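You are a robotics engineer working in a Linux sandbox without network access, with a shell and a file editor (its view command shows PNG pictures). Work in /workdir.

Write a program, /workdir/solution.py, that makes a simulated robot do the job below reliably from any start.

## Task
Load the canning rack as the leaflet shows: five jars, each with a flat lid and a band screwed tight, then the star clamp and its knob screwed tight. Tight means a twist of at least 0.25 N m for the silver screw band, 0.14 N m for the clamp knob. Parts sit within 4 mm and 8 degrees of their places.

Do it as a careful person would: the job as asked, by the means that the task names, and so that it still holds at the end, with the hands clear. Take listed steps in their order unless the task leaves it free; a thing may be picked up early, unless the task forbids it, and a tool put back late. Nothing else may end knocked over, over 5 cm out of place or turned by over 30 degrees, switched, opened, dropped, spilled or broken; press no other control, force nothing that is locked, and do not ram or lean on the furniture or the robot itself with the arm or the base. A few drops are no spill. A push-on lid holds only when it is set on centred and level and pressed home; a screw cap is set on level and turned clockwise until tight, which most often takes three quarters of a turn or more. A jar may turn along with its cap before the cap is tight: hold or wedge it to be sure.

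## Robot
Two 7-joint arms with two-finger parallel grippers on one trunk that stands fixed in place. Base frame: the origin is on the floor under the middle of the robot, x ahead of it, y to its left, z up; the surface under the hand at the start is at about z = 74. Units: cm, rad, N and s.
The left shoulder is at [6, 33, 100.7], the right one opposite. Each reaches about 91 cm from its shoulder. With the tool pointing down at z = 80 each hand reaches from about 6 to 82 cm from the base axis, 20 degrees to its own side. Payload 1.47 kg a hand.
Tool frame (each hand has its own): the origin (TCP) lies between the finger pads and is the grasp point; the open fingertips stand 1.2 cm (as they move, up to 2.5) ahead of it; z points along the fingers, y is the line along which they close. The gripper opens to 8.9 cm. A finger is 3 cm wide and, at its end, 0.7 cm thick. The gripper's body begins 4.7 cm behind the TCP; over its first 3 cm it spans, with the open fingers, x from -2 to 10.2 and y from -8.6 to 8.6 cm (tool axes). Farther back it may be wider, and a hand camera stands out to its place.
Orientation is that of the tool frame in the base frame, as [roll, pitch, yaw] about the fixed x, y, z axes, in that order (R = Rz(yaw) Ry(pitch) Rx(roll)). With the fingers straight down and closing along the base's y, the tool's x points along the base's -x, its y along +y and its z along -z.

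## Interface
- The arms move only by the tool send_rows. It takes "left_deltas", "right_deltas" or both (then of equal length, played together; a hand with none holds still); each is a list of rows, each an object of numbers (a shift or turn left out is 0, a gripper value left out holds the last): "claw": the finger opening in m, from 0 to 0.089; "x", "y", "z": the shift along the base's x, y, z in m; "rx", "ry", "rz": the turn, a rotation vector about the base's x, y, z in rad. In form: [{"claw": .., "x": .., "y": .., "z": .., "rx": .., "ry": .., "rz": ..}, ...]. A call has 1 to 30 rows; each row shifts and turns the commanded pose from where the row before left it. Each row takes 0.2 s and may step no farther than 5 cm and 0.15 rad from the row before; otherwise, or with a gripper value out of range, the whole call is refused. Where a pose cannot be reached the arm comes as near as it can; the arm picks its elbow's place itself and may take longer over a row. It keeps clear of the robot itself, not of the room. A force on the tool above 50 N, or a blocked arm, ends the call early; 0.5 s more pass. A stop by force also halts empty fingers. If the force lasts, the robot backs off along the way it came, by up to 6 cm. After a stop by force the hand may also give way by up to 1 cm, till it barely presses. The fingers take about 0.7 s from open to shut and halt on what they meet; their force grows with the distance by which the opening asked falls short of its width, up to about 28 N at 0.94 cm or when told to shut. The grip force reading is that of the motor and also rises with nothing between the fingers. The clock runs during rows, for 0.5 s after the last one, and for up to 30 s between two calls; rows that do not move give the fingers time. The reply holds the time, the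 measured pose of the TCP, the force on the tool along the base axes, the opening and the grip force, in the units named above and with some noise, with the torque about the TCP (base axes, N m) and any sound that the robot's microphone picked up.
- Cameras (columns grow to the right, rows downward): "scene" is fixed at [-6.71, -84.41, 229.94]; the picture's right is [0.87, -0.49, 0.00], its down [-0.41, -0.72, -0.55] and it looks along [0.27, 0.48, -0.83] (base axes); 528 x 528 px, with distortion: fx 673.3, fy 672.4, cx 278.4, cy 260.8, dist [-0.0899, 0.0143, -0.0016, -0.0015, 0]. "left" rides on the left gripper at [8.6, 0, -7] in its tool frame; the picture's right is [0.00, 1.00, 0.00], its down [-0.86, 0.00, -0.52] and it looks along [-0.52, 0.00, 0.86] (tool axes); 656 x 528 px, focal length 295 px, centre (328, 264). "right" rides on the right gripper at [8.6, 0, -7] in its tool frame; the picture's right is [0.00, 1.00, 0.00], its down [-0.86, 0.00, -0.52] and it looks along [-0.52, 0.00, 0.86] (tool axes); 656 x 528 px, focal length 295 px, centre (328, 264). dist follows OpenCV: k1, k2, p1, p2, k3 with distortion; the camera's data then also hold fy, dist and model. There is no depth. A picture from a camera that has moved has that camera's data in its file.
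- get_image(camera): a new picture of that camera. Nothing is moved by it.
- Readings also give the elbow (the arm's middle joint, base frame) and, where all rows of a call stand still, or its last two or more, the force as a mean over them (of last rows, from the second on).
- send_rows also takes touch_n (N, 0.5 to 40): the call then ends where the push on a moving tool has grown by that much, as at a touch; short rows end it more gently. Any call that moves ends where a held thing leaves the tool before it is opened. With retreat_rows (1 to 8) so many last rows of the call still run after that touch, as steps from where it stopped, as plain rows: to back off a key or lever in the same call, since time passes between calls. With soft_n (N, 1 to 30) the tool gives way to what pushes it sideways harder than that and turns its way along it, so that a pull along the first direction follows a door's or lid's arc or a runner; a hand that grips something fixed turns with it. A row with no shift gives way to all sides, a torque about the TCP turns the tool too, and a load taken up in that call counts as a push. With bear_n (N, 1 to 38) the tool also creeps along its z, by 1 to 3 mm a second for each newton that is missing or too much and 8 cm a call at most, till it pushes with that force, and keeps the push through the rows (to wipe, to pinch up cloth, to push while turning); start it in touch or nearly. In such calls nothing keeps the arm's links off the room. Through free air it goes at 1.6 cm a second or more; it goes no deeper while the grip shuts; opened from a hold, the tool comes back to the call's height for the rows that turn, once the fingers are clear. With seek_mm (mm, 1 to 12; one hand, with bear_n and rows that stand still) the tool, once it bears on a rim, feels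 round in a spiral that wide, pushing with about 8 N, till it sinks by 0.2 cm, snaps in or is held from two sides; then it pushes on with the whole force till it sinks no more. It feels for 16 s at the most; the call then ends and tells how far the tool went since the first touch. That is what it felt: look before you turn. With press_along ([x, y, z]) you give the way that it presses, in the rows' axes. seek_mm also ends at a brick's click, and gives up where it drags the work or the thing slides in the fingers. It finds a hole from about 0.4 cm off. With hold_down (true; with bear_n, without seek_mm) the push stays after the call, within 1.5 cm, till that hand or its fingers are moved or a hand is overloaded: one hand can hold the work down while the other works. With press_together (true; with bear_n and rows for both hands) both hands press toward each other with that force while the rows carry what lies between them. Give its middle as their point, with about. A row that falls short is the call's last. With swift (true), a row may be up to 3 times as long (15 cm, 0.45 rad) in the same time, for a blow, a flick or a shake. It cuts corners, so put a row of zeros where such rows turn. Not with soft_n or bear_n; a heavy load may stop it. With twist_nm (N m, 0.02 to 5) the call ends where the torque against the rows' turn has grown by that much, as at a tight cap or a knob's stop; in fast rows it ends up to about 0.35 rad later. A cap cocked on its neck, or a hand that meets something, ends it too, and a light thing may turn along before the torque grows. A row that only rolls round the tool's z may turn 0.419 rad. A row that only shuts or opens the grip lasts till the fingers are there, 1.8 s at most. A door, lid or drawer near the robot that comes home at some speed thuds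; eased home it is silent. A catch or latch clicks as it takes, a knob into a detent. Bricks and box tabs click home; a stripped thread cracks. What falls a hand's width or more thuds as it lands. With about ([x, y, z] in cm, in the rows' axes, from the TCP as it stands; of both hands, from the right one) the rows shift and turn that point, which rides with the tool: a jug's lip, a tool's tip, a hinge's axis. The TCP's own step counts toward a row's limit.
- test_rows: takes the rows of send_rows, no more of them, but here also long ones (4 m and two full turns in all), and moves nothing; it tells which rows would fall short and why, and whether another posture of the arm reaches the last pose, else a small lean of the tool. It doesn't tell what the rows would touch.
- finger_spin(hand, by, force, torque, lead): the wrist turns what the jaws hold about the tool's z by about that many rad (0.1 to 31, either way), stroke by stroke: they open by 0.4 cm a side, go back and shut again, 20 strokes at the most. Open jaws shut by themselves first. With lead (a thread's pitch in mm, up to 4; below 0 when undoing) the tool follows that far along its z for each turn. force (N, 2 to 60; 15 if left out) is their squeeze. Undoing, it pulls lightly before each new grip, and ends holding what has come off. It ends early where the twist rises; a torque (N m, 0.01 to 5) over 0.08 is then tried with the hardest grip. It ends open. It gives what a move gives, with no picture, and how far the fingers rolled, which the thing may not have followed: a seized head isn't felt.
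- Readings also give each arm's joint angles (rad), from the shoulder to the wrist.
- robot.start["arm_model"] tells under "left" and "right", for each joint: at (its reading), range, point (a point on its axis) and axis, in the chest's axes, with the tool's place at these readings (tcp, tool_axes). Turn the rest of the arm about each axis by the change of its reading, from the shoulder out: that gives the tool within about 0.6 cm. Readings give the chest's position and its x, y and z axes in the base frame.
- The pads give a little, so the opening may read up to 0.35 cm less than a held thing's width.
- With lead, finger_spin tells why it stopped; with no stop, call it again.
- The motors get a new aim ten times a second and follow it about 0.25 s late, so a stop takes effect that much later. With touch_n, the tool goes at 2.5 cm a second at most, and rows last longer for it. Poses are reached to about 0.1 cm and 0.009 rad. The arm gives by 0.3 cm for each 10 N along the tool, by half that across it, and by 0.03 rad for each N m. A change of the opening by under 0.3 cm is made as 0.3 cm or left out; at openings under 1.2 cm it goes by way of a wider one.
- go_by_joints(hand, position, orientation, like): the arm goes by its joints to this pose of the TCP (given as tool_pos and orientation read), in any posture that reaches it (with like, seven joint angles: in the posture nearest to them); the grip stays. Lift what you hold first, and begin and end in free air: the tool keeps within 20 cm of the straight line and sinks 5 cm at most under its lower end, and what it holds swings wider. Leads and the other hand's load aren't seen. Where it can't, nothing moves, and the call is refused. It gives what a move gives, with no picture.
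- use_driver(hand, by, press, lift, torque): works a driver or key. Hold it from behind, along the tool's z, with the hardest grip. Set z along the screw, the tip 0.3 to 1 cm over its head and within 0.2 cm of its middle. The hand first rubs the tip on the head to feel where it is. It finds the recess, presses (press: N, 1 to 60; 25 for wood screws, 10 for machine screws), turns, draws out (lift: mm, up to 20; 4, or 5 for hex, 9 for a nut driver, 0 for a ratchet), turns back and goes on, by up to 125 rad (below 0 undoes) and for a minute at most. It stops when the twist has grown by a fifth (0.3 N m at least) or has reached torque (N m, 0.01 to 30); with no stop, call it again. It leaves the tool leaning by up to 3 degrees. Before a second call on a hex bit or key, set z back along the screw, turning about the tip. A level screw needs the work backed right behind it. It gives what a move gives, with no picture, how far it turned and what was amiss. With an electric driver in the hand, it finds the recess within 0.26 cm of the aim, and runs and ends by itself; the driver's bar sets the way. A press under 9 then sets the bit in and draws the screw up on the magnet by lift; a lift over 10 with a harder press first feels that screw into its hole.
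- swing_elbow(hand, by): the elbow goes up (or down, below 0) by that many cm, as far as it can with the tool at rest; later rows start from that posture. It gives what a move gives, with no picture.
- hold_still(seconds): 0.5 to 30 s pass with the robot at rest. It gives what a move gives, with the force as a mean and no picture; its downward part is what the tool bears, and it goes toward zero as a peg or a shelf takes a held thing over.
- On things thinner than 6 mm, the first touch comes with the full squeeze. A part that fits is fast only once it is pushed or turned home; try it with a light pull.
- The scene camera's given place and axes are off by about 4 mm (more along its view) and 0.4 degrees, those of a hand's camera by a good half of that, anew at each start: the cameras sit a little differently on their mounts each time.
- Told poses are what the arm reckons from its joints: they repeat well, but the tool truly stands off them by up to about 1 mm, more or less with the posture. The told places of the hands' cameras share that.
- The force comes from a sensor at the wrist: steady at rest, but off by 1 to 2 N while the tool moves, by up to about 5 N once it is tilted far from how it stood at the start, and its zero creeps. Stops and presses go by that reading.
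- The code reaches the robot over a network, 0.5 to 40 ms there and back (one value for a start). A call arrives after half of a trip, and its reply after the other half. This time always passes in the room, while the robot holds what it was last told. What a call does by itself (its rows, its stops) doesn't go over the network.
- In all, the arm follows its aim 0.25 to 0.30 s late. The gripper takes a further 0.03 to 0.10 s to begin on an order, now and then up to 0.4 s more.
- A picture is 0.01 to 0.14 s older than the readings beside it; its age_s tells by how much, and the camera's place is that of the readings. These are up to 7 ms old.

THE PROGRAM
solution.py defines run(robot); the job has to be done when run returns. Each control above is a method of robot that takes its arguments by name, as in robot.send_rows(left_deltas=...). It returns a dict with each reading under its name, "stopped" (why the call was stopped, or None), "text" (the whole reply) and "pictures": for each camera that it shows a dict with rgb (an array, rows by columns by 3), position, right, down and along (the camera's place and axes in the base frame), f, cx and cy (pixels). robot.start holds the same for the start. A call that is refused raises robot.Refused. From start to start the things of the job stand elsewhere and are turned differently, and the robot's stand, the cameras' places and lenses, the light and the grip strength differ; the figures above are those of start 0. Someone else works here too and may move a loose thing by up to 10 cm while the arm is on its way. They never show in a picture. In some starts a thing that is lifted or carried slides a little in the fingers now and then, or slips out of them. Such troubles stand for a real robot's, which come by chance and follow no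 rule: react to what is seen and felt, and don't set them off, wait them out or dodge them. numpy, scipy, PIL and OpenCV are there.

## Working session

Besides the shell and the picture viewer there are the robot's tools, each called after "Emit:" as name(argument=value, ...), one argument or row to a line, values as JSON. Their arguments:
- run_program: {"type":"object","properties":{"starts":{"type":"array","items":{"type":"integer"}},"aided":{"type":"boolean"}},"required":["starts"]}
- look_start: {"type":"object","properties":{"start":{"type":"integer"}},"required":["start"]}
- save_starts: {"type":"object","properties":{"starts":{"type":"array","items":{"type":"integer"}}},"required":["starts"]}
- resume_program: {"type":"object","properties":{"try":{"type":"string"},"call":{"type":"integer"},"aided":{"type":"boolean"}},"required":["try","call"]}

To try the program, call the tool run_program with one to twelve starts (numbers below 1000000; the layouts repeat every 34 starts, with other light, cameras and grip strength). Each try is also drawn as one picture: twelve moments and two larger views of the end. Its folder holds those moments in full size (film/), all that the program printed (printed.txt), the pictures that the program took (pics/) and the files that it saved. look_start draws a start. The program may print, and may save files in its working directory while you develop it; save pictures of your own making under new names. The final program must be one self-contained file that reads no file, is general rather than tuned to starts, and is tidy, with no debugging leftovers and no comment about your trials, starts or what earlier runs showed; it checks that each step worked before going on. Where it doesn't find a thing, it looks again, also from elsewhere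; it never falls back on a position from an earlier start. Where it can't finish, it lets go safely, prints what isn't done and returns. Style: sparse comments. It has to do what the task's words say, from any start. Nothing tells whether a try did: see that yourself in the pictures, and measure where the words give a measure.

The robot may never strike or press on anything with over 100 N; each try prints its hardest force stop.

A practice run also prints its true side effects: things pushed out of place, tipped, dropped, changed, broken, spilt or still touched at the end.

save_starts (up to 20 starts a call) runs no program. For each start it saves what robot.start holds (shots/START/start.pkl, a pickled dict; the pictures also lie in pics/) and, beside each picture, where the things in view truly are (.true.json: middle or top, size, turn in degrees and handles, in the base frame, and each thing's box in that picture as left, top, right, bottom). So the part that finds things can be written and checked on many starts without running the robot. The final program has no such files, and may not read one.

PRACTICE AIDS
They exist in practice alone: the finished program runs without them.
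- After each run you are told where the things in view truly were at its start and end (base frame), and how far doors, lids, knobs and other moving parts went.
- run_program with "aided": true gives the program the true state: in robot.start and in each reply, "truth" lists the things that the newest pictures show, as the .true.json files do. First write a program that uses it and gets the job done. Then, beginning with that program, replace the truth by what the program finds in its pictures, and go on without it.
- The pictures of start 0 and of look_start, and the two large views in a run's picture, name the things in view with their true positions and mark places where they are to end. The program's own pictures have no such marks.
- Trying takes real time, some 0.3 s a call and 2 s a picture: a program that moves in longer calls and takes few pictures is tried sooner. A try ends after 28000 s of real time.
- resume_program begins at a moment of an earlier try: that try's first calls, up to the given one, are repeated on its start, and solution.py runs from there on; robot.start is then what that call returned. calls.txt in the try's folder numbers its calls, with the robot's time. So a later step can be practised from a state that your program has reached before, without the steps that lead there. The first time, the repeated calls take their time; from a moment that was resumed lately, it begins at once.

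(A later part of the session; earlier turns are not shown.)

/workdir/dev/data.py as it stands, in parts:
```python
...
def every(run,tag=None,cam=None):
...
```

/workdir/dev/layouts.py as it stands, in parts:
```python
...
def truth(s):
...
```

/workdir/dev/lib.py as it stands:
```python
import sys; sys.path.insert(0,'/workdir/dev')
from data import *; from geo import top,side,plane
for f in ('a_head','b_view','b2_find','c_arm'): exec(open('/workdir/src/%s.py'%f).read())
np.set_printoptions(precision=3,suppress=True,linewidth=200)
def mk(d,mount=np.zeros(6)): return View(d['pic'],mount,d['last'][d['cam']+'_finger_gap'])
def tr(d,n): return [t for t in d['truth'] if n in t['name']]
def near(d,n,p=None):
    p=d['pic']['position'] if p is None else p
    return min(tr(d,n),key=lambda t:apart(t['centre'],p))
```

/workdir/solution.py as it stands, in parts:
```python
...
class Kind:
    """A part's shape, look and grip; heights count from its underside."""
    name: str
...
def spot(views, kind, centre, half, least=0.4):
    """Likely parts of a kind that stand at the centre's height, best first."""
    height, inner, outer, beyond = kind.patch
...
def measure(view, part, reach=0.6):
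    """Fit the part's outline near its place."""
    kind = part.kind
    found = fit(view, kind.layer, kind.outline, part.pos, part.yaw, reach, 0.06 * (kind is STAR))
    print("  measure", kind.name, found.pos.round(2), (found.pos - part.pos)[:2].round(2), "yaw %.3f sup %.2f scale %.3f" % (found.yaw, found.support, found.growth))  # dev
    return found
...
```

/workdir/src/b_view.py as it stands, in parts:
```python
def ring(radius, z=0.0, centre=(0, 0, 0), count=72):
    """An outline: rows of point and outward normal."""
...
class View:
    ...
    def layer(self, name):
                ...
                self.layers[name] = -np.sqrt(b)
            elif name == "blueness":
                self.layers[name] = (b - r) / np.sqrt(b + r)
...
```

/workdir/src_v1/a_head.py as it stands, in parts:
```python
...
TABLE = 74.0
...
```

View /workdir/dev/v.png

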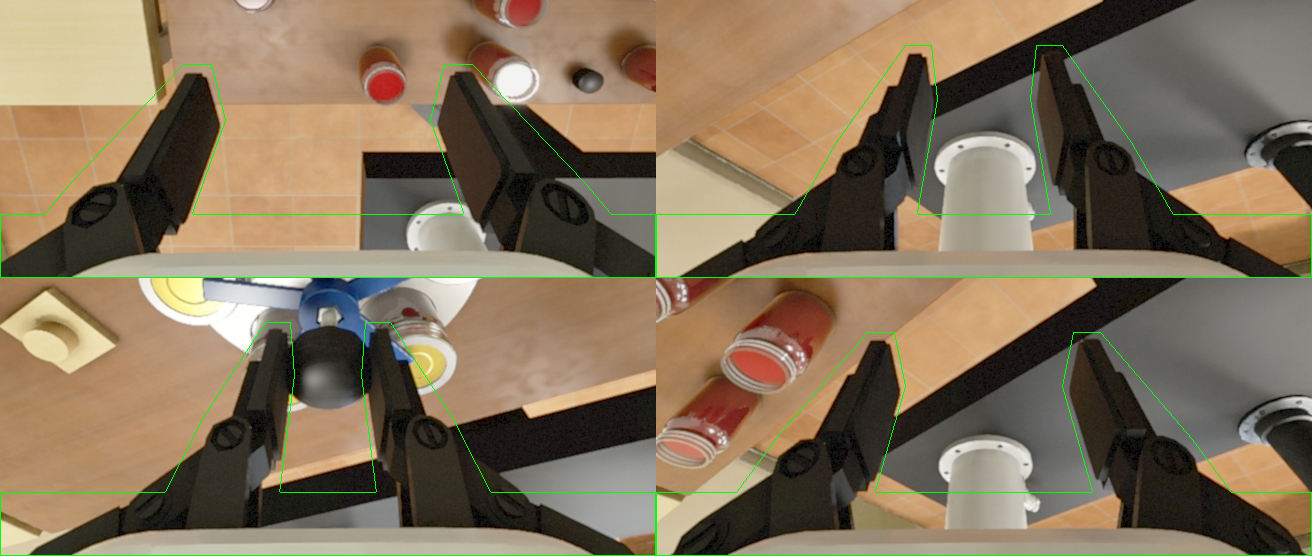

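```bash
cd /workdir; cat > src/b2_find.py <<'EOF'


@dataclass(eq=False)
class Kind:
    """A part's shape, look and grip; heights count from its underside."""
    name: str
    radius: float
    height: float
    tint: tuple
    patch: tuple  # height, inner and outer radius of the tinted patch, radius clear of it
    contrast: float  # usual rise of the tint over the patch's surroundings
    layer: str
    outline: np.ndarray
    rests: tuple  # heights at which it may be found
    seat: float = TABLE  # height at which it meets the rack
    width: float = 0.0
    tips: float = 0.0  # height of the fingertips in the grip
    max_lean: float = 0.45


@dataclass(eq=False)
class Part:
    kind: Kind
    pos: np.ndarray
    yaw: float = 0.0
    score: float = 0.0


ARM_SIDES = edge((2.2, -0.69, 0.3), (6.4, -0.69, 0.3), 10), edge((6.4, 0.69, 0.3), (2.2, 0.69, 0.3), 10)
HOLES = fivefold(ring(3.06, 2.65, (7.5, 0, 0), 36))
RACK = Kind("rack", 11.0, 3.1, (-1, 0, 1), (3.1, 0, 10.5, 12.0), 1.0, "colour", ring(11.0, 3.1, count=150), (TABLE,))
JAR = Kind("jar", 2.9, 7.2, (1, -1, 0), (6.3, 0, 1.8, 3.2), 1.0, "shade", ring(2.33, 6.45), (TABLE,), 74.7, 5.8, 3.6)
LID = Kind("lid", 2.4, 0.5, (0, 1, -1), (0.5, 0, 2.1, 2.7), 1.0, "colour", ring(2.41, 0.45), (75.8, TABLE), 81.6, 4.8, -0.1, 0.3)
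BAND = Kind("band", 2.8, 1.5, (0, 0, 1), (1.5, 2.05, 2.6, 3.1), 1.0, "shade", ring(1.99, 1.5), (TABLE,), 81.1, 5.5, 0.3, 0.2)
STAR = Kind("star", 7.0, 1.6, (-1, 0, 1), (1.0, 0.8, 1.8, 7.5), 1.0, "blueness", fivefold(*ARM_SIDES), (76.2, TABLE), 82.25, 3.3, 0.55)
KNOB = Kind("knob", 1.7, 2.6, (-1, 0, 0.4), (1.8, 0, 1.3, 2.2), 1.0, "blueness", ring(1.65, 1.8), (TABLE,), 85.0, 3.36, 0.4)
CELL = 0.25


def floor_grid(centre, half):
    steps = np.arange(-half, half + CELL, CELL)
    return centre + np.stack(np.meshgrid(steps, steps, [0], indexing="ij"), -1)[:, :, 0]


def steepness(view, points):
    away = view.eye - points
    return away[..., 2] / np.linalg.norm(away, axis=-1)


def ring_mean(image, seen, inner, outer):
    count = int(outer / CELL)
    radii = np.hypot(*np.mgrid[-count:count + 1, -count:count + 1]) * CELL
    kernel = ((radii >= inner) & (radii <= outer)).astype(np.float32)
    total, share = (cv2.filter2D(np.float32(a), -1, kernel / kernel.sum(), borderType=cv2.BORDER_CONSTANT)
                    for a in (image * seen, seen))
    return np.where(share > 0.5, total / np.maximum(share, 0.1), np.nan)


def spot(views, kind, centre, half, least=0.3):
    """Likely parts of a kind that stand at the centre's height, best first."""
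    height, inner, outer, beyond = kind.patch
    grid = floor_grid(centre + height * UP, half + beyond)
    total, weight, plan = 0.0, 1e-3, 0.0
    for view in views:
        image, seen = view.sample(kind.tint, grid)
        around = ring_mean(image, seen, beyond, beyond + 0.7)
        if kind is BAND:
            around = np.maximum(around, ring_mean(image, seen, 0, 1.5))
        contrast = (ring_mean(image, seen, inner, outer) - around) / kind.contrast
        trust = np.isfinite(contrast) * np.maximum(steepness(view, grid) - 0.5, 0) ** 2
        total, weight = total + trust * np.nan_to_num(contrast), weight + trust
        plan = plan + trust * seen * (image > 0.5)
    score = total / weight
    found = []
    while score.max() > least and len(found) < 12:
        best = np.unravel_index(score.argmax(), score.shape)
        away = grid - grid[best]
        distance = np.linalg.norm(away, axis=2)
        top = np.maximum(score - 0.85 * score[best], 0) * (distance < 1.2)
        arms = (plan * np.exp(5j * np.arctan2(away[..., 1], away[..., 0])))[(distance > 3) & (distance < 6)]
        pos = at(np.average(grid.reshape(-1, 3), 0, top.ravel()), centre[2])
        found.append(Part(kind, pos, np.angle(arms.sum()) / 5 if kind is STAR else 0.0, score[best]))
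        score[distance < 1.8 * kind.radius] = 0
    return found


def measure(view, part, reach=0.6):
    """Fit the part's outline near its place."""
    kind = part.kind
    found = fit(view, kind.layer, kind.outline, part.pos, part.yaw, reach, 0.06 * (kind is STAR))
    print("  measure", kind.name, found.pos.round(2), (found.pos - part.pos)[:2].round(2), "yaw %.3f sup %.2f scale %.3f" % (found.yaw, found.support, found.growth))  # dev
    return found


def best_views(views, part, count=2):
    """The views that show the most of a part from most nearly above."""
    rim = part.pos + part.kind.outline[None, :, :3]
    return sorted(views, key=lambda view: -np.mean(view.sample("shade", rim)[1]) * steepness(view, part.pos))[:count]
EOF
cat > dev/t.py <<'EOF'
from lib import *
import builtins,time
def print(*a):
    if not str(a[0]).startswith('  '): builtins.print(*a)
NAMES={'rack':'rack','jar':'jar','lid':'lid','band':'band','star':'clamp','knob':'knob'}
from layouts import truth
for R,s in [('021_start0',0),('021_start3',3),('021_start9',9),('021_start22',22),('018_start42',42)]:
    D=every('runs/'+R,'survey')[:6]; V=[mk(d) for d in D]; T=truth(s); t0=time.time()
    print(R)
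    for kind in (RACK,JAR,LID,BAND,STAR,KNOB):
        o=[]
        for p in spot(V,kind,np.array([58,12,kind.rests[0]]),62)[:8]:
            F=[measure(v,p,0.9) for v in best_views(V,p)]
            e=min([apart(p.pos,t['centre']) for t in T if NAMES[kind.name] in t['name']] or [99])
            o.append('%s%.2f/%.2f,%.2f'%('*' if e<1.5 else '(%d,%d)'%tuple(p.pos[:2]),p.score,F[0].support,F[1].support))
        print(kind.name,' '.join(o))
    print(time.time()-t0)
EOF
python dev/t.py
```

```text
021_start0
  measure rack [52.26  8.28 74.  ] [-0.19  0.5 ] yaw 0.000 sup 1.00 scale -0.046
  measure rack [52.35  8.14 74.  ] [-0.1   0.36] yaw 0.000 sup 0.73 scale 0.022
  measure rack [81.01 -8.49 74.  ] [0.96 0.78] yaw 0.000 sup 0.29 scale -0.035
  measure rack [80.85 -9.53 74.  ] [ 0.8  -0.25] yaw 0.000 sup 0.25 scale 0.032
  measure rack [79.54 18.59 74.  ] [ 0.83 -0.82] yaw 0.000 sup 0.17 scale -0.018
  measure rack [79.58 19.63 74.  ] [0.88 0.22] yaw 0.000 sup 0.33 scale -0.113
  measure rack [ 15.74 -34.52  74.  ] [ 1.16 -0.66] yaw 0.000 sup 0.32 scale -0.053
  measure rack [ 12.87 -32.71  74.  ] [-1.7   1.15] yaw 0.000 sup 0.06 scale -0.010
  measure rack [20.04 45.62 74.  ] [-0.13  1.26] yaw 0.000 sup 0.24 scale 0.021
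  measure rack [20.91 44.6  74.  ] [0.74 0.24] yaw 0.000 sup 0.17 scale 0.005
  measure rack [70.01 39.18 74.  ] [-0.64 -0.67] yaw 0.000 sup 0.17 scale 0.003
  measure rack [70.95 40.87 74.  ] [0.31 1.02] yaw 0.000 sup 0.30 scale -0.062
  measure rack [53.8  85.98 74.  ] [0.78 0.75] yaw 0.000 sup 0.17 scale 0.000
  measure rack [52.49 84.28 74.  ] [-0.54 -0.94] yaw 0.000 sup 0.23 scale 0.002
  measure rack [13.9  19.04 74.  ] [-1.07 -1.03] yaw 0.000 sup 0.15 scale 0.006
  measure rack [14.29 21.4  74.  ] [-0.67  1.33] yaw 0.000 sup 0.10 scale 0.054
rack *0.69/1.00,0.73 (80,-9)0.50/0.29,0.25 (78,19)0.49/0.17,0.33 (14,-33)0.46/0.32,0.06 (20,44)0.38/0.24,0.17 (70,39)0.36/0.17,0.30 (53,85)0.36/0.17,0.23 (14,20)0.31/0.15,0.10
  measure jar [43.9  45.18 74.  ] [0.21 0.01] yaw 0.000 sup 1.00 scale -0.137
  measure jar [43.74 45.06 74.  ] [ 0.05 -0.12] yaw 0.000 sup 1.00 scale -0.133
  measure jar [34.94 16.76 74.  ] [0.16 0.09] yaw 0.000 sup 0.93 scale -0.118
  measure jar [35.06 16.45 74.  ] [ 0.27 -0.22] yaw 0.000 sup 0.76 scale -0.074
  measure jar [32.87 40.69 74.  ] [0.01 0.38] yaw 0.000 sup 0.82 scale -0.030
  measure jar [33.11 40.28 74.  ] [ 0.25 -0.02] yaw 0.000 sup 0.69 scale -0.046
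  measure jar [47.57 57.24 74.  ] [-0.22  0.29] yaw 0.000 sup 0.89 scale -0.010
  measure jar [47.48 57.16 74.  ] [-0.32  0.22] yaw 0.000 sup 0.99 scale -0.025
  measure jar [43.99 34.42 74.  ] [-0.18 -0.24] yaw 0.000 sup 1.00 scale -0.099
  measure jar [43.7  34.49 74.  ] [-0.46 -0.18] yaw 0.000 sup 0.64 scale 0.056
  measure jar [36.47 36.55 74.  ] [0.22 0.71] yaw 0.000 sup 0.21 scale 0.015
  measure jar [35.95 36.45 74.  ] [-0.3   0.61] yaw 0.000 sup 0.62 scale 0.013
  measure jar [72.33 44.19 74.  ] [-0.36  0.65] yaw 0.000 sup 0.40 scale -0.001
  measure jar [72.68 43.53 74.  ] [0. 0.] yaw 0.000 sup 0.00 scale 0.000
  measure jar [86.27  8.73 74.  ] [-0.03 -0.74] yaw 0.000 sup 0.31 scale 0.011
  measure jar [86.3   9.47 74.  ] [0. 0.] yaw 0.000 sup 0.00 scale 0.000
jar *1.88/1.00,1.00 *1.81/0.93,0.76 *1.56/0.82,0.69 *0.74/0.89,0.99 *0.59/1.00,0.64 (36,35)0.57/0.21,0.62 (72,43)0.38/0.40,0.00 (86,9)0.33/0.31,0.00
  measure lid [ 62.3  -28.34  75.8 ] [ 0.05 -0.02] yaw 0.000 sup 1.00 scale -0.024
  measure lid [ 62.13 -28.33  75.8 ] [-0.12 -0.  ] yaw 0.000 sup 0.93 scale -0.037
  measure lid [ 61.32 -20.26  75.8 ] [ 0.1  -0.04] yaw 0.000 sup 1.00 scale -0.035
  measure lid [ 61.11 -20.29  75.8 ] [-0.11 -0.07] yaw 0.000 sup 0.99 scale -0.038
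  measure lid [ 53.95 -25.25  75.8 ] [-0.17 -0.03] yaw 0.000 sup 0.97 scale -0.061
  measure lid [ 54.08 -25.26  75.8 ] [-0.05 -0.05] yaw 0.000 sup 1.00 scale 0.011
  measure lid [71.05 32.01 75.8 ] [-0.04 -0.68] yaw 0.000 sup 0.31 scale 0.014
  measure lid [71.24 31.76 75.8 ] [ 0.14 -0.93] yaw 0.000 sup 0.47 scale 0.119
  measure lid [ 52.96 -17.2   75.8 ] [-0.16 -0.01] yaw 0.000 sup 1.00 scale -0.018
  measure lid [ 53.11 -17.15  75.8 ] [-0.    0.04] yaw 0.000 sup 1.00 scale -0.004
  measure lid [75.91 36.41 75.8 ] [ 0.95 -0.11] yaw 0.000 sup 0.42 scale 0.128
  measure lid [76.03 36.43 75.8 ] [ 1.07 -0.08] yaw 0.000 sup 0.46 scale 0.140
  measure lid [72.7  41.81 75.8 ] [0.22 0.35] yaw 0.000 sup 0.32 scale -0.034
  measure lid [72.38 41.78 75.8 ] [-0.1   0.32] yaw 0.000 sup 0.57 scale 0.001
  measure lid [67.22 34.6  75.8 ] [ 1.05 -0.49] yaw 0.000 sup 0.49 scale 0.069
  measure lid [67.02 34.52 75.8 ] [ 0.85 -0.57] yaw 0.000 sup 0.62 scale 0.025
lid *0.96/1.00,0.93 *0.91/1.00,0.99 *0.83/0.97,1.00 (71,32)0.74/0.31,0.47 *0.71/1.00,1.00 (74,36)0.71/0.42,0.46 (72,41)0.67/0.32,0.57 (66,35)0.66/0.49,0.62
  measure band [32.95  7.86 74.  ] [0.16 0.12] yaw 0.000 sup 1.00 scale -0.149
  measure band [32.95  7.71 74.  ] [ 0.16 -0.02] yaw 0.000 sup 1.00 scale -0.164
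  measure band [ 42.82 -24.75  74.  ] [ 0.02 -0.05] yaw 0.000 sup 1.00 scale -0.064
  measure band [ 42.88 -24.73  74.  ] [ 0.08 -0.03] yaw 0.000 sup 1.00 scale -0.083
  measure band [ 41.78 -11.82  74.  ] [-0.01 -0.22] yaw 0.000 sup 1.00 scale -0.102
  measure band [ 41.86 -10.98  74.  ] [0.07 0.61] yaw 0.000 sup 1.00 scale -0.150
  measure band [ 42.13 -38.23  74.  ] [0.09 0.01] yaw 0.000 sup 1.00 scale -0.074
  measure band [ 42.12 -38.26  74.  ] [ 0.08 -0.02] yaw 0.000 sup 1.00 scale -0.067
  measure band [33.87 -2.09 74.  ] [ 0.03 -0.23] yaw 0.000 sup 1.00 scale -0.117
  measure band [33.9  -1.44 74.  ] [0.06 0.41] yaw 0.000 sup 0.68 scale -0.165
  measure band [  9.19 -33.5   74.  ] [-0.99  0.06] yaw 0.000 sup 0.28 scale 0.041
  measure band [  9.41 -33.09  74.  ] [-0.77  0.47] yaw 0.000 sup 0.22 scale 0.027
  measure band [ 62.92 -28.89  74.  ] [-0.64  0.94] yaw 0.000 sup 0.44 scale -0.035
  measure band [ 62.84 -29.1   74.  ] [-0.72  0.73] yaw 0.000 sup 0.39 scale -0.015
  measure band [73.43 -9.83 74.  ] [-0.22  0.53] yaw 0.000 sup 0.35 scale 0.007
  measure band [ 74.08 -10.88  74.  ] [ 0.43 -0.52] yaw 0.000 sup 0.65 scale -0.031
band *1.45/1.00,1.00 *1.35/1.00,1.00 (41,-11)1.30/1.00,1.00 *1.19/1.00,1.00 *1.12/1.00,0.68 (10,-33)0.57/0.28,0.22 (63,-29)0.35/0.44,0.39 (73,-10)0.34/0.35,0.65
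  measure star [70.4  37.32 76.2 ] [0.09 0.03] yaw 0.479 sup 0.95 scale 0.024
  measure star [70.16 37.03 76.2 ] [-0.15 -0.26] yaw 0.481 sup 0.96 scale 0.038
  measure star [33.33 28.88 76.2 ] [-0.6  -0.96] yaw -0.036 sup 0.10 scale -0.016
  measure star [33.93 29.84 76.2 ] [0. 0.] yaw 0.000 sup 0.00 scale 0.000
  measure star [70.25 23.86 76.2 ] [-0.42  1.42] yaw 0.404 sup 0.12 scale 0.012
  measure star [71.08 22.23 76.2 ] [ 0.41 -0.21] yaw 0.659 sup 0.15 scale 0.013
  measure star [ 74.13 -15.69  76.2 ] [0.06 0.63] yaw 0.187 sup 0.18 scale 0.052
  measure star [ 73.48 -16.16  76.2 ] [-0.59  0.17] yaw 0.177 sup 0.24 scale 0.027
  measure star [17.23 41.07 76.2 ] [0. 0.] yaw 0.000 sup 0.00 scale 0.000
  measure star [17.23 41.07 76.2 ] [0. 0.] yaw 0.000 sup 0.00 scale 0.000
  measure star [70.76  9.9  76.2 ] [-0.23  0.28] yaw -0.302 sup 0.23 scale 0.039
  measure star [71.4   9.97 76.2 ] [0.41 0.35] yaw -0.424 sup 0.18 scale 0.041
  measure star [ 54.38 -32.21  76.2 ] [-0.86 -0.78] yaw -0.063 sup 0.10 scale -0.014
  measure star [ 54.73 -32.1   76.2 ] [-0.5  -0.67] yaw -0.102 sup 0.09 scale -0.005
  measure star [59.51  2.89 76.2 ] [0. 0.] yaw 0.000 sup 0.00 scale 0.000
  measure star [59.51  2.89 76.2 ] [0. 0.] yaw 0.000 sup 0.00 scale 0.000
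star *2.31/0.95,0.96 (33,29)0.63/0.10,0.00 (70,22)0.60/0.12,0.15 (74,-16)0.60/0.18,0.24 (17,41)0.60/0.00,0.00 (70,9)0.57/0.23,0.18 (55,-31)0.52/0.10,0.09 (59,2)0.51/0.00,0.00
  measure knob [20.57 45.14 74.  ] [ 0.01 -0.24] yaw 0.000 sup 0.43 scale 0.036
  measure knob [20.56 45.38 74.  ] [0. 0.] yaw 0.000 sup 0.00 scale 0.000
  measure knob [29.07 -8.04 74.  ] [-0.16  0.32] yaw 0.000 sup 0.43 scale 0.136
  measure knob [29.23 -8.36 74.  ] [0. 0.] yaw 0.000 sup 0.00 scale 0.000
  measure knob [70.18 42.43 74.  ] [0.57 0.18] yaw 0.000 sup 0.42 scale -0.053
  measure knob [70.29 42.53 74.  ] [0.68 0.28] yaw 0.000 sup 0.36 scale -0.047
  measure knob [ 40.99 -11.43  74.  ] [-0.65 -0.02] yaw 0.000 sup 0.35 scale 0.146
  measure knob [ 41.02 -11.34  74.  ] [-0.62  0.08] yaw 0.000 sup 0.46 scale 0.222
  measure knob [67.24 33.17 74.  ] [-0.93  0.47] yaw 0.000 sup 0.33 scale 0.050
  measure knob [67.3  32.97 74.  ] [-0.87  0.26] yaw 0.000 sup 0.42 scale 0.137
  measure knob [74.68 34.06 74.  ] [0.68 0.45] yaw 0.000 sup 0.39 scale 0.052
  measure knob [74.39 34.14 74.  ] [0.39 0.53] yaw 0.000 sup 0.57 scale -0.057
  measure knob [65.13 37.   74.  ] [-0.37 -0.95] yaw 0.000 sup 0.38 scale 0.020
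  measure knob [65.19 37.19 74.  ] [-0.32 -0.76] yaw 0.000 sup 0.40 scale 0.016
  measure knob [70.56 36.66 74.  ] [ 0.1  -0.52] yaw 0.000 sup 0.62 scale 0.038
  measure knob [70.29 38.12 74.  ] [-0.17  0.94] yaw 0.000 sup 0.75 scale 0.038
knob (20,45)1.17/0.43,0.00 (29,-8)1.06/0.43,0.00 (69,42)1.04/0.42,0.36 (41,-11)1.00/0.35,0.46 (68,32)1.00/0.33,0.42 (74,33)0.99/0.39,0.57 (65,37)0.99/0.38,0.40 (70,37)0.99/0.62,0.75
4.445371389389038
021_start3
  measure rack [65.45 10.05 74.  ] [0.07 0.5 ] yaw 0.000 sup 1.00 scale -0.033
  measure rack [65.28 10.03 74.  ] [-0.1   0.48] yaw 0.000 sup 0.63 scale -0.057
  measure rack [53.21 86.   74.  ] [-0.24  1.15] yaw 0.000 sup 0.24 scale 0.028
  measure rack [53.71 84.21 74.  ] [ 0.26 -0.64] yaw 0.000 sup 0.22 scale 0.008
  measure rack [ 12.99 -33.71  74.  ] [-1.07  0.03] yaw 0.000 sup 0.20 scale 0.009
  measure rack [ 14.06 -33.75  74.  ] [0. 0.] yaw 0.000 sup 0.00 scale 0.000
  measure rack [73.17 43.84 74.  ] [0.43 0.33] yaw 0.000 sup 0.15 scale -0.016
  measure rack [73.52 44.7  74.  ] [0.78 1.19] yaw 0.000 sup 0.24 scale 0.002
  measure rack [73.36 85.87 74.  ] [-0.38  1.18] yaw 0.000 sup 0.17 scale 0.015
  measure rack [72.96 83.84 74.  ] [-0.77 -0.86] yaw 0.000 sup 0.16 scale -0.004
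  measure rack [31.22 34.29 74.  ] [ 0.94 -1.04] yaw 0.000 sup 0.27 scale -0.008
  measure rack [29.41 34.85 74.  ] [-0.87 -0.48] yaw 0.000 sup 0.24 scale 0.022
  measure rack [32.39  6.83 74.  ] [ 0.65 -0.35] yaw 0.000 sup 0.29 scale -0.006
  measure rack [32.88  6.6  74.  ] [ 1.14 -0.59] yaw 0.000 sup 0.11 scale -0.019
  measure rack [14.03 20.67 74.  ] [-1.11  0.63] yaw 0.000 sup 0.17 scale 0.074
  measure rack [13.9  20.92 74.  ] [-1.24  0.88] yaw 0.000 sup 0.07 scale 0.011
rack *0.92/1.00,0.63 (53,84)0.54/0.24,0.22 (14,-33)0.50/0.20,0.00 (72,43)0.41/0.15,0.24 (73,84)0.39/0.17,0.16 (30,35)0.38/0.27,0.24 (31,7)0.37/0.29,0.11 (15,20)0.32/0.17,0.07
  measure jar [48.29  9.41 74.  ] [0.14 0.01] yaw 0.000 sup 1.00 scale -0.098
  measure jar [48.24  9.38 74.  ] [ 0.08 -0.02] yaw 0.000 sup 1.00 scale -0.125
  measure jar [60.82 42.33 74.  ] [-0.03 -0.01] yaw 0.000 sup 1.00 scale -0.093
  measure jar [60.78 42.29 74.  ] [-0.07 -0.04] yaw 0.000 sup 1.00 scale -0.093
  measure jar [52.03 38.52 74.  ] [0.09 0.  ] yaw 0.000 sup 1.00 scale -0.104
  measure jar [52.13 38.58 74.  ] [0.19 0.05] yaw 0.000 sup 0.76 scale -0.081
  measure jar [53.08 54.97 74.  ] [0.03 0.1 ] yaw 0.000 sup 1.00 scale -0.077
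  measure jar [53.04 55.06 74.  ] [-0.01  0.2 ] yaw 0.000 sup 0.89 scale -0.015
  measure jar [50.83 27.19 74.  ] [0.02 0.18] yaw 0.000 sup 0.99 scale -0.030
  measure jar [50.8  27.28 74.  ] [-0.    0.27] yaw 0.000 sup 0.76 scale -0.035
  measure jar [52.75 33.51 74.  ] [0.53 0.73] yaw 0.000 sup 0.58 scale 0.061
  measure jar [51.33 31.92 74.  ] [-0.89 -0.86] yaw 0.000 sup 0.36 scale -0.022
  measure jar [74.37 49.7  74.  ] [-0.57  0.39] yaw 0.000 sup 0.32 scale 0.022
  measure jar [74.94 49.32 74.  ] [0. 0.] yaw 0.000 sup 0.00 scale 0.000
  measure jar [80.18 46.01 74.  ] [-0.11 -0.08] yaw 0.000 sup 0.42 scale 0.113
  measure jar [80.39 46.94 74.  ] [0.1  0.85] yaw 0.000 sup 0.00 scale 0.000
jar *2.05/1.00,1.00 *1.99/1.00,1.00 *1.56/1.00,0.76 *1.26/1.00,0.89 *0.77/0.99,0.76 (52,32)0.42/0.58,0.36 (74,49)0.41/0.32,0.00 (80,46)0.40/0.42,0.00
  measure lid [ 73.2  -26.02  75.8 ] [-0.05  0.03] yaw 0.000 sup 0.93 scale -0.068
  measure lid [ 73.06 -26.03  75.8 ] [-0.2   0.02] yaw 0.000 sup 0.31 scale 0.013
  measure lid [ 73.08 -17.94  75.8 ] [-0.   -0.02] yaw 0.000 sup 0.94 scale -0.056
  measure lid [ 72.88 -17.82  75.8 ] [-0.2  0.1] yaw 0.000 sup 0.99 scale 0.025
  measure lid [ 65.45 -22.11  75.8 ] [ 0.1  -0.02] yaw 0.000 sup 1.00 scale -0.059
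  measure lid [ 65.27 -22.11  75.8 ] [-0.07 -0.02] yaw 0.000 sup 0.99 scale -0.051
  measure lid [72.93 -9.84 75.8 ] [ 0.01 -0.05] yaw 0.000 sup 1.00 scale -0.015
  measure lid [72.78 -9.67 75.8 ] [-0.14  0.11] yaw 0.000 sup 0.99 scale 0.004
  measure lid [ 65.29 -13.96  75.8 ] [0.12 0.07] yaw 0.000 sup 1.00 scale 0.021
  measure lid [ 65.13 -14.04  75.8 ] [-0.04 -0.01] yaw 0.000 sup 0.96 scale -0.026
  measure lid [79.8  38.97 75.8 ] [ 0.49 -0.66] yaw 0.000 sup 0.51 scale 0.122
  measure lid [79.73 39.27 75.8 ] [ 0.43 -0.37] yaw 0.000 sup 0.57 scale 0.077
  measure lid [73.46 38.68 75.8 ] [-0.34 -0.48] yaw 0.000 sup 0.35 scale -0.000
  measure lid [73.61 40.02 75.8 ] [-0.19  0.86] yaw 0.000 sup 0.51 scale 0.052
  measure lid [75.03 47.26 75.8 ] [-0.78 -0.6 ] yaw 0.000 sup 0.46 scale 0.030
  measure lid [75.87 48.21 75.8 ] [0.06 0.35] yaw 0.000 sup 0.53 scale 0.013
lid *1.10/0.93,0.31 *1.10/0.94,0.99 *1.03/1.00,0.99 *1.00/1.00,0.99 *0.89/1.00,0.96 (79,39)0.79/0.51,0.57 (73,39)0.75/0.35,0.51 (75,47)0.73/0.46,0.53
  measure band [82.95  1.44 74.  ] [ 0.02 -0.02] yaw 0.000 sup 1.00 scale -0.044
  measure band [83.04  1.31 74.  ] [ 0.12 -0.14] yaw 0.000 sup 1.00 scale -0.086
  measure band [ 54.94 -16.81  74.  ] [ 0.08 -0.06] yaw 0.000 sup 1.00 scale -0.098
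  measure band [ 55.06 -16.8   74.  ] [ 0.21 -0.05] yaw 0.000 sup 1.00 scale -0.128
  measure band [48.3  -7.83 74.  ] [ 0.19 -0.12] yaw 0.000 sup 1.00 scale -0.134
  measure band [48.09 -7.66 74.  ] [-0.02  0.05] yaw 0.000 sup 1.00 scale -0.073
  measure band [ 55.06 -30.82  74.  ] [ 0.03 -0.05] yaw 0.000 sup 1.00 scale -0.082
  measure band [ 55.2  -30.81  74.  ] [ 0.16 -0.04] yaw 0.000 sup 1.00 scale -0.139
  measure band [ 76.25 -39.75  74.  ] [ 0.14 -0.08] yaw 0.000 sup 1.00 scale -0.071
  measure band [ 76.1  -39.67  74.  ] [0. 0.] yaw 0.000 sup 0.00 scale 0.000
  measure band [  9.59 -32.96  74.  ] [-1.06  0.01] yaw 0.000 sup 0.28 scale 0.057
  measure band [  9.22 -32.09  74.  ] [-1.43  0.88] yaw 0.000 sup 0.31 scale 0.101
  measure band [ 73.94 -26.77  74.  ] [-0.41  0.96] yaw 0.000 sup 0.56 scale 0.007
  measure band [ 74.36 -27.74  74.  ] [0. 0.] yaw 0.000 sup 0.00 scale 0.000
  measure band [74.07 37.16 74.  ] [-0.81 -0.36] yaw 0.000 sup 0.29 scale 0.000
  measure band [74.2  37.67 74.  ] [-0.69  0.15] yaw 0.000 sup 0.24 scale 0.001
band *1.70/1.00,1.00 *1.60/1.00,1.00 *1.55/1.00,1.00 *1.38/1.00,1.00 (76,-39)1.36/1.00,0.00 (10,-32)0.48/0.28,0.31 (74,-27)0.37/0.56,0.00 (74,37)0.37/0.29,0.24
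  measure star [76.14 43.24 76.2 ] [-0.06  0.18] yaw -0.229 sup 0.98 scale 0.016
  measure star [76.22 42.95 76.2 ] [ 0.03 -0.1 ] yaw -0.227 sup 0.97 scale 0.025
  measure star [88.25 26.27 76.2 ] [0. 0.] yaw 0.000 sup 0.00 scale 0.000
  measure star [88.25 26.27 76.2 ] [0. 0.] yaw 0.000 sup 0.00 scale 0.000
  measure star [88.   11.63 76.2 ] [0. 0.] yaw 0.000 sup 0.00 scale 0.000
  measure star [88.   11.63 76.2 ] [0. 0.] yaw 0.000 sup 0.00 scale 0.000
  measure star [47.33 -5.83 76.2 ] [0. 0.] yaw 0.000 sup 0.00 scale 0.000
< truncated lines 181-339 >
...ure jar [46.78 60.9  74.  ] [-0.31 -0.45] yaw 0.000 sup 0.83 scale 0.002
  measure jar [46.59 60.94 74.  ] [-0.5  -0.41] yaw 0.000 sup 0.83 scale -0.011
  measure jar [39.07 33.73 74.  ] [0.38 0.23] yaw 0.000 sup 0.15 scale 0.008
  measure jar [38.5  33.15 74.  ] [-0.19 -0.35] yaw 0.000 sup 0.56 scale -0.074
jar *1.80/0.99,0.76 *1.69/0.93,0.86 *0.45/0.60,0.83 (33,30)0.44/0.65,0.10 (39,26)0.42/0.49,0.24 *0.41/0.83,0.83 (38,33)0.37/0.15,0.56
  measure lid [ 62.02 -26.32  75.8 ] [0.08 0.01] yaw 0.000 sup 0.99 scale -0.022
  measure lid [ 61.83 -26.34  75.8 ] [-0.11 -0.02] yaw 0.000 sup 0.92 scale -0.018
  measure lid [ 62.04 -18.18  75.8 ] [ 0.04 -0.  ] yaw 0.000 sup 1.00 scale -0.018
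  measure lid [ 61.84 -18.23  75.8 ] [-0.15 -0.05] yaw 0.000 sup 1.00 scale -0.027
  measure lid [ 54.11 -22.26  75.8 ] [-0.15 -0.03] yaw 0.000 sup 0.97 scale -0.038
  measure lid [ 54.3  -22.25  75.8 ] [ 0.04 -0.02] yaw 0.000 sup 1.00 scale -0.017
  measure lid [ 62.03 -10.05  75.8 ] [-0.01 -0.06] yaw 0.000 sup 1.00 scale 0.013
  measure lid [ 61.85 -10.11  75.8 ] [-0.18 -0.11] yaw 0.000 sup 1.00 scale -0.015
  measure lid [ 54.13 -14.14  75.8 ] [-0.17 -0.02] yaw 0.000 sup 1.00 scale -0.010
  measure lid [ 54.3  -14.09  75.8 ] [0.   0.03] yaw 0.000 sup 1.00 scale 0.006
  measure lid [64.25 36.08 75.8 ] [ 0.81 -0.09] yaw 0.000 sup 0.54 scale 0.110
  measure lid [64.36 36.24 75.8 ] [0.92 0.07] yaw 0.000 sup 0.64 scale 0.129
  measure lid [59.87 40.38 75.8 ] [0.07 0.07] yaw 0.000 sup 0.47 scale -0.023
  measure lid [59.91 40.83 75.8 ] [0.11 0.52] yaw 0.000 sup 0.49 scale 0.024
  measure lid [55.16 33.58 75.8 ] [-0.17  1.03] yaw 0.000 sup 0.61 scale 0.083
  measure lid [55.34 32.4  75.8 ] [ 0.02 -0.15] yaw 0.000 sup 0.38 scale -0.061
lid *1.00/0.99,0.92 *1.00/1.00,1.00 *0.99/0.97,1.00 *0.83/1.00,1.00 *0.78/1.00,1.00 (63,36)0.69/0.54,0.64 (59,40)0.65/0.47,0.49 (55,32)0.60/0.61,0.38
  measure band [ 43.72 -29.3   74.  ] [-0.01  0.  ] yaw 0.000 sup 1.00 scale -0.022
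  measure band [ 43.87 -29.28  74.  ] [0.14 0.03] yaw 0.000 sup 1.00 scale -0.047
  measure band [ 40.75 -11.1   74.  ] [-0.06 -0.04] yaw 0.000 sup 1.00 scale -0.039
  measure band [ 40.94 -11.08  74.  ] [ 0.12 -0.02] yaw 0.000 sup 1.00 scale -0.131
  measure band [34.51 -1.79 74.  ] [0.02 0.01] yaw 0.000 sup 1.00 scale -0.044
  measure band [34.56 -1.91 74.  ] [ 0.07 -0.11] yaw 0.000 sup 0.54 scale -0.067
  measure band [ 71.74 -29.51  74.  ] [ 0.17 -0.02] yaw 0.000 sup 1.00 scale -0.011
  measure band [ 71.56 -29.53  74.  ] [-0.01 -0.04] yaw 0.000 sup 0.54 scale -0.012
  measure band [ 53.18 -38.53  74.  ] [ 0.03 -0.01] yaw 0.000 sup 1.00 scale -0.010
  measure band [ 53.35 -38.49  74.  ] [0.2  0.02] yaw 0.000 sup 1.00 scale -0.038
  measure band [  9.22 -32.65  74.  ] [-0.94  0.07] yaw 0.000 sup 0.25 scale 0.045
  measure band [  9.37 -32.56  74.  ] [-0.79  0.16] yaw 0.000 sup 0.21 scale 0.022
  measure band [35.16 30.98 74.  ] [ 0.1  -0.84] yaw 0.000 sup 0.36 scale -0.062
  measure band [35.06 31.81 74.  ] [0. 0.] yaw 0.000 sup 0.00 scale 0.000
  measure band [ 62.89 -26.76  74.  ] [-0.17  1.09] yaw 0.000 sup 0.39 scale 0.034
  measure band [ 62.71 -26.88  74.  ] [-0.35  0.97] yaw 0.000 sup 0.43 scale -0.053
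band (43,-29)1.59/1.00,1.00 *1.57/1.00,1.00 *1.46/1.00,0.54 *1.42/1.00,0.54 *1.33/1.00,1.00 (10,-32)0.56/0.25,0.21 (35,31)0.40/0.36,0.00 (63,-27)0.40/0.39,0.43
  measure star [58.76 35.78 76.2 ] [-0.04  0.12] yaw -0.522 sup 0.98 scale 0.045
  measure star [58.92 35.63 76.2 ] [ 0.12 -0.02] yaw -0.521 sup 0.98 scale 0.027
  measure star [ 77.21 -18.34  76.2 ] [ 0.72 -0.84] yaw 0.285 sup 0.15 scale 0.050
  measure star [ 77.07 -16.64  76.2 ] [0.58 0.86] yaw 0.222 sup 0.16 scale 0.005
  measure star [30.93 38.24 76.2 ] [0. 0.] yaw 0.000 sup 0.00 scale 0.000
  measure star [31.07 38.18 76.2 ] [ 0.15 -0.06] yaw -0.075 sup 0.24 scale -0.160
  measure star [17.41 41.36 76.2 ] [0. 0.] yaw 0.000 sup 0.00 scale 0.000
  measure star [17.41 41.36 76.2 ] [0. 0.] yaw 0.000 sup 0.00 scale 0.000
  measure star [ 80.62 -52.48  76.2 ] [-1.25 -0.02] yaw -0.022 sup 0.24 scale 0.009
  measure star [ 81.88 -52.46  76.2 ] [0. 0.] yaw 0.000 sup 0.00 scale 0.000
  measure star [36.21  0.34 76.2 ] [0.89 0.71] yaw -0.067 sup 0.25 scale -0.007
  measure star [35.32 -0.36 76.2 ] [0. 0.] yaw 0.000 sup 0.00 scale 0.000
  measure star [73.67 17.37 76.2 ] [-0.73  1.01] yaw 0.221 sup 0.09 scale -0.076
  measure star [73.39 16.76 76.2 ] [-1.02  0.4 ] yaw 0.216 sup 0.15 scale -0.044
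  measure star [34.09 15.82 76.2 ] [0. 0.] yaw 0.000 sup 0.00 scale 0.000
  measure star [35.12 14.86 76.2 ] [ 1.02 -0.96] yaw 0.100 sup 0.17 scale 0.027
star *2.12/0.98,0.98 (76,-17)0.82/0.15,0.16 (30,38)0.73/0.00,0.24 (17,41)0.71/0.00,0.00 (81,-52)0.71/0.24,0.00 (35,0)0.62/0.25,0.00 (74,16)0.61/0.09,0.15 (34,15)0.60/0.00,0.17
  measure knob [20.37 45.19 74.  ] [-0.11 -0.23] yaw 0.000 sup 0.49 scale 0.098
  measure knob [20.48 45.42 74.  ] [0. 0.] yaw 0.000 sup 0.00 scale 0.000
  measure knob [33.95 -2.64 74.  ] [-0.16 -0.85] yaw 0.000 sup 0.49 scale 0.230
  measure knob [33.93 -1.35 74.  ] [-0.18  0.44] yaw 0.000 sup 0.44 scale 0.190
  measure knob [57.32 40.58 74.  ] [0.56 0.25] yaw 0.000 sup 0.38 scale -0.027
  measure knob [55.84 39.79 74.  ] [-0.92 -0.53] yaw 0.000 sup 0.31 scale 0.071
  measure knob [ 40.07 -10.83  74.  ] [-0.4   0.18] yaw 0.000 sup 0.44 scale 0.213
  measure knob [ 40.11 -11.44  74.  ] [-0.36 -0.43] yaw 0.000 sup 0.44 scale 0.190
  measure knob [62.89 32.17 74.  ] [-0.42 -0.86] yaw 0.000 sup 0.36 scale 0.019
  measure knob [63.58 33.71 74.  ] [0.27 0.68] yaw 0.000 sup 0.53 scale -0.083
  measure knob [63.22 38.45 74.  ] [ 0.56 -0.65] yaw 0.000 sup 0.38 scale -0.034
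  measure knob [63.24 38.36 74.  ] [ 0.59 -0.74] yaw 0.000 sup 0.38 scale 0.100
  measure knob [ 20.76 -41.56  74.  ] [ 0.12 -0.06] yaw 0.000 sup 0.54 scale 0.109
  measure knob [ 20.64 -41.5   74.  ] [0. 0.] yaw 0.000 sup 0.00 scale 0.000
  measure knob [27.93 10.64 74.  ] [-0.29  0.61] yaw 0.000 sup 0.35 scale 0.104
  measure knob [28.11  9.23 74.  ] [-0.11 -0.8 ] yaw 0.000 sup 0.00 scale 0.000
knob (20,45)1.14/0.49,0.00 (34,-1)0.98/0.49,0.44 (56,40)0.96/0.38,0.31 (40,-11)0.96/0.44,0.44 (63,33)0.93/0.36,0.53 (62,39)0.92/0.38,0.38 (20,-41)0.92/0.54,0.00 (28,10)0.88/0.35,0.00
4.456619739532471
018_start42
  measure rack [68.    7.62 74.  ] [-0.02  0.34] yaw 0.000 sup 0.99 scale 0.073
  measure rack [68.23  7.86 74.  ] [0.21 0.58] yaw 0.000 sup 0.67 scale 0.084
  measure rack [52.38 83.52 74.  ] [ 0.73 -1.14] yaw 0.000 sup 0.24 scale -0.042
  measure rack [51.89 85.   74.  ] [0.24 0.34] yaw 0.000 sup 0.21 scale -0.026
  measure rack [85.95 40.4  74.  ] [-0.3 -1. ] yaw 0.000 sup 0.26 scale 0.023
  measure rack [87.21 42.22 74.  ] [0.95 0.81] yaw 0.000 sup 0.16 scale 0.026
  measure rack [88.23 -4.92 74.  ] [-0.57  0.67] yaw 0.000 sup 0.27 scale -0.000
  measure rack [89.34 -4.59 74.  ] [0.53 1.  ] yaw 0.000 sup 0.17 scale -0.013
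  measure rack [11.12 44.12 74.  ] [-0.97  0.66] yaw 0.000 sup 0.28 scale -0.074
  measure rack [12.21 42.33 74.  ] [ 0.12 -1.12] yaw 0.000 sup 0.15 scale 0.025
  measure rack [ 17.65 -41.52  74.  ] [ 0.83 -0.84] yaw 0.000 sup 0.23 scale 0.022
  measure rack [ 16.67 -40.84  74.  ] [-0.15 -0.16] yaw 0.000 sup 0.14 scale -0.004
  measure rack [ 27.13 -15.42  74.  ] [0.47 0.34] yaw 0.000 sup 0.33 scale -0.020
  measure rack [ 27.57 -14.87  74.  ] [0.91 0.89] yaw 0.000 sup 0.18 scale -0.028
  measure rack [72.3  84.66 74.  ] [-0.44 -0.36] yaw 0.000 sup 0.22 scale -0.026
  measure rack [71.81 84.7  74.  ] [-0.93 -0.33] yaw 0.000 sup 0.08 scale -0.000
rack *0.91/0.99,0.67 (51,84)0.49/0.24,0.21 (86,41)0.49/0.26,0.16 (88,-5)0.48/0.27,0.17 (12,43)0.48/0.28,0.15 (16,-40)0.44/0.23,0.14 (26,-15)0.39/0.33,0.18 (72,85)0.37/0.22,0.08
  measure jar [49.64  9.59 74.  ] [ 0.19 -0.1 ] yaw 0.000 sup 0.97 scale -0.050
  measure jar [49.24  9.72 74.  ] [-0.21  0.03] yaw 0.000 sup 0.97 scale -0.059
  measure jar [51.66 45.65 74.  ] [ 0.08 -0.16] yaw 0.000 sup 1.00 scale -0.045
  measure jar [51.32 45.75 74.  ] [-0.26 -0.05] yaw 0.000 sup 1.00 scale -0.030
  measure jar [50.47 21.94 74.  ] [0.2  0.06] yaw 0.000 sup 1.00 scale -0.038
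  measure jar [49.98 22.18 74.  ] [-0.28  0.3 ] yaw 0.000 sup 0.94 scale 0.003
  measure jar [60.5  41.78 74.  ] [-0.19 -0.15] yaw 0.000 sup 1.00 scale -0.051
  measure jar [60.65 42.49 74.  ] [-0.04  0.56] yaw 0.000 sup 0.75 scale -0.015
  measure jar [84.2  44.36 74.  ] [-0.59 -0.28] yaw 0.000 sup 0.42 scale 0.048
  measure jar [84.24 45.26 74.  ] [-0.55  0.62] yaw 0.000 sup 0.17 scale 0.004
  measure jar [59.03 31.87 74.  ] [-0.31  0.7 ] yaw 0.000 sup 0.42 scale 0.073
  measure jar [59.48 31.52 74.  ] [0.13 0.35] yaw 0.000 sup 0.97 scale -0.055
  measure jar [78.54 46.28 74.  ] [ 0.07 -0.28] yaw 0.000 sup 0.36 scale 0.051
  measure jar [78.47 46.56 74.  ] [0. 0.] yaw 0.000 sup 0.00 scale 0.000
  measure jar [84.11 34.59 74.  ] [-0.73 -0.23] yaw 0.000 sup 0.25 scale -0.043
  measure jar [84.22 35.17 74.  ] [-0.62  0.35] yaw 0.000 sup 0.51 scale -0.052
jar *1.98/0.97,0.97 *1.97/1.00,1.00 *1.71/1.00,0.94 *1.53/1.00,0.75 (84,44)0.60/0.42,0.17 *0.55/0.42,0.97 (78,46)0.41/0.36,0.00 (84,34)0.35/0.25,0.51
  measure lid [ 76.17 -27.94  75.8 ] [-0.04 -0.  ] yaw 0.000 sup 0.88 scale -0.030
  measure lid [ 76.22 -27.94  75.8 ] [0. 0.] yaw 0.000 sup 0.00 scale 0.000
  measure lid [ 77.18 -11.62  75.8 ] [0.12 0.07] yaw 0.000 sup 0.96 scale -0.021
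  measure lid [ 76.78 -11.77  75.8 ] [-0.29 -0.08] yaw 0.000 sup 1.00 scale 0.026
  measure lid [ 76.67 -19.74  75.8 ] [0.04 0.08] yaw 0.000 sup 0.93 scale -0.043
  measure lid [ 76.2  -19.93  75.8 ] [-0.43 -0.11] yaw 0.000 sup 0.99 scale 0.055
  measure lid [ 68.65 -23.38  75.8 ] [-0.02  0.02] yaw 0.000 sup 0.99 scale -0.048
  measure lid [ 68.12 -23.47  75.8 ] [-0.55 -0.07] yaw 0.000 sup 0.81 scale 0.037
  measure lid [ 69.15 -15.2   75.8 ] [0.04 0.13] yaw 0.000 sup 1.00 scale 0.009
  measure lid [ 68.69 -15.32  75.8 ] [-0.42  0.  ] yaw 0.000 sup 1.00 scale 0.030
  measure lid [85.51 37.33 75.8 ] [ 0.18 -0.3 ] yaw 0.000 sup 0.60 scale 0.017
  measure lid [86.   37.73 75.8 ] [0.67 0.09] yaw 0.000 sup 0.57 scale 0.093
  measure lid [79.71 35.29 75.8 ] [-0.23 -0.72] yaw 0.000 sup 0.42 scale 0.018
  measure lid [79.92 35.93 75.8 ] [-0.02 -0.08] yaw 0.000 sup 0.61 scale 0.005
  measure lid [85.95 44.2  75.8 ] [0.59 0.94] yaw 0.000 sup 0.46 scale 0.054
  measure lid [85.63 43.72 75.8 ] [0.27 0.46] yaw 0.000 sup 0.67 scale -0.074
lid *1.25/0.88,0.00 *1.16/0.96,1.00 *1.16/0.93,0.99 *1.09/0.99,0.81 *0.96/1.00,1.00 (85,37)0.79/0.60,0.57 (79,36)0.76/0.42,0.61 (85,43)0.74/0.46,0.67
  measure band [46.45 -0.85 74.  ] [-0.06 -0.05] yaw 0.000 sup 1.00 scale -0.027
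  measure band [46.76 -0.77 74.  ] [0.25 0.02] yaw 0.000 sup 1.00 scale -0.103
  measure band [ 58.64 -12.22  74.  ] [0.16 0.01] yaw 0.000 sup 1.00 scale -0.122
  measure band [ 58.63 -12.21  74.  ] [0.15 0.02] yaw 0.000 sup 1.00 scale -0.049
  measure band [ 49.86 -14.22  74.  ] [ 0.13 -0.01] yaw 0.000 sup 1.00 scale -0.074
  measure band [ 49.86 -14.2   74.  ] [0.14 0.02] yaw 0.000 sup 1.00 scale -0.109
  measure band [ 58.22 -34.67  74.  ] [0.16 0.03] yaw 0.000 sup 1.00 scale -0.130
  measure band [ 58.14 -34.71  74.  ] [ 0.08 -0.01] yaw 0.000 sup 1.00 scale -0.044
  measure band [ 50.46 -22.89  74.  ] [ 0.14 -0.  ] yaw 0.000 sup 1.00 scale -0.059
  measure band [ 50.5  -22.86  74.  ] [0.18 0.03] yaw 0.000 sup 1.00 scale -0.118
  measure band [89.08 -8.5  74.  ] [0.93 0.1 ] yaw 0.000 sup 0.38 scale 0.138
  measure band [88.66 -8.82 74.  ] [ 0.51 -0.22] yaw 0.000 sup 0.44 scale 0.067
  measure band [ 77.   -29.27  74.  ] [-0.23  0.46] yaw 0.000 sup 0.47 scale 0.011
  measure band [ 77.23 -29.73  74.  ] [0. 0.] yaw 0.000 sup 0.00 scale 0.000
  measure band [ 77.41 -11.02  74.  ] [-0.92 -1.1 ] yaw 0.000 sup 0.60 scale 0.166
  measure band [ 77.79 -10.64  74.  ] [-0.54 -0.72] yaw 0.000 sup 0.67 scale 0.112
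band *1.62/1.00,1.00 *1.59/1.00,1.00 *1.57/1.00,1.00 *1.53/1.00,1.00 (50,-22)1.43/1.00,1.00 (88,-8)0.52/0.38,0.44 (77,-29)0.45/0.47,0.00 (78,-9)0.43/0.60,0.67
  measure star [81.27 40.39 76.2 ] [-0.12 -0.02] yaw -0.005 sup 1.00 scale 0.028
  measure star [81.58 40.62 76.2 ] [0.19 0.21] yaw -0.004 sup 0.98 scale 0.044
  measure star [88.69 10.68 76.2 ] [0. 0.] yaw 0.000 sup 0.00 scale 0.000
  measure star [88.69 10.68 76.2 ] [0. 0.] yaw 0.000 sup 0.00 scale 0.000
  measure star [ 85.7  -13.26  76.2 ] [-0.59 -0.86] yaw -0.399 sup 0.14 scale -0.011
  measure star [ 87.17 -11.61  76.2 ] [0.88 0.79] yaw -0.319 sup 0.12 scale 0.043
  measure star [58.39  4.14 76.2 ] [-0.59 -1.2 ] yaw 0.017 sup 0.08 scale 0.040
  measure star [57.85  5.84 76.2 ] [-1.13  0.5 ] yaw -0.004 sup 0.07 scale 0.007
  measure star [89.  24.6 76.2] [0. 0.] yaw 0.000 sup 0.00 scale 0.000
  measure star [87.89 23.81 76.2 ] [-1.11 -0.79] yaw -0.042 sup 0.08 scale 0.001
  measure star [46.89 -1.68 76.2 ] [ 0.78 -0.63] yaw 0.058 sup 0.00 scale 0.000
  measure star [46.52 -1.66 76.2 ] [ 0.41 -0.61] yaw -0.027 sup 0.15 scale 0.044
  measure star [46.66 78.01 76.2 ] [ 0.13 -0.71] yaw -0.108 sup 0.14 scale -0.016
  measure star [46.53 78.71 76.2 ] [0. 0.] yaw 0.000 sup 0.00 scale 0.000
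  measure star [ 69.01 -30.47  76.2 ] [-0.   -0.85] yaw -0.050 sup 0.08 scale -0.007
  measure star [ 69.01 -29.61  76.2 ] [0. 0.] yaw 0.000 sup 0.00 scale 0.000
star *2.53/1.00,0.98 (88,10)1.18/0.00,0.00 (86,-12)1.04/0.14,0.12 (58,5)0.76/0.08,0.07 (89,24)0.76/0.00,0.08 (46,-1)0.71/0.00,0.15 (46,78)0.66/0.14,0.00 (69,-29)0.63/0.08,0.00
  measure knob [78.13 36.78 74.  ] [ 0.64 -0.76] yaw 0.000 sup 0.35 scale 0.077
  measure knob [77.91 37.19 74.  ] [ 0.41 -0.36] yaw 0.000 sup 0.50 scale 0.063
  measure knob [76.69 42.72 74.  ] [-0.7  -0.74] yaw 0.000 sup 0.46 scale 0.022
  measure knob [77.   43.59 74.  ] [-0.39  0.12] yaw 0.000 sup 0.54 scale 0.085
  measure knob [82.43 45.57 74.  ] [-0.72  0.45] yaw 0.000 sup 0.51 scale -0.012
  measure knob [83.93 44.99 74.  ] [ 0.78 -0.13] yaw 0.000 sup 0.35 scale 0.003
  measure knob [19.31 45.28 74.  ] [ 0.03 -0.12] yaw 0.000 sup 0.67 scale 0.129
  measure knob [19.27 45.4  74.  ] [0. 0.] yaw 0.000 sup 0.00 scale 0.000
  measure knob [82.23 34.96 74.  ] [-0.97 -0.53] yaw 0.000 sup 0.33 scale 0.049
  measure knob [82.75 35.67 74.  ] [-0.45  0.18] yaw 0.000 sup 0.39 scale -0.021
  measure knob [ 19.85 -37.98  74.  ] [-0.01  0.46] yaw 0.000 sup 0.54 scale 0.075
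  measure knob [ 19.86 -38.44  74.  ] [0. 0.] yaw 0.000 sup 0.00 scale 0.000
  measure knob [86.89 40.88 74.  ] [0.14 0.46] yaw 0.000 sup 0.39 scale -0.067
  measure knob [87.16 40.25 74.  ] [ 0.41 -0.17] yaw 0.000 sup 0.50 scale 0.068
  measure knob [19.18 37.46 74.  ] [-0.03  0.35] yaw 0.000 sup 0.51 scale 0.162
  measure knob [19.21 37.11 74.  ] [0. 0.] yaw 0.000 sup 0.00 scale 0.000
knob (77,37)1.14/0.35,0.50 (77,43)1.07/0.46,0.54 (83,45)1.03/0.51,0.35 (19,45)1.02/0.67,0.00 (83,35)1.00/0.33,0.39 (19,-38)0.95/0.54,0.00 (86,40)0.92/0.39,0.50 (19,37)0.90/0.51,0.00
4.459340333938599
```

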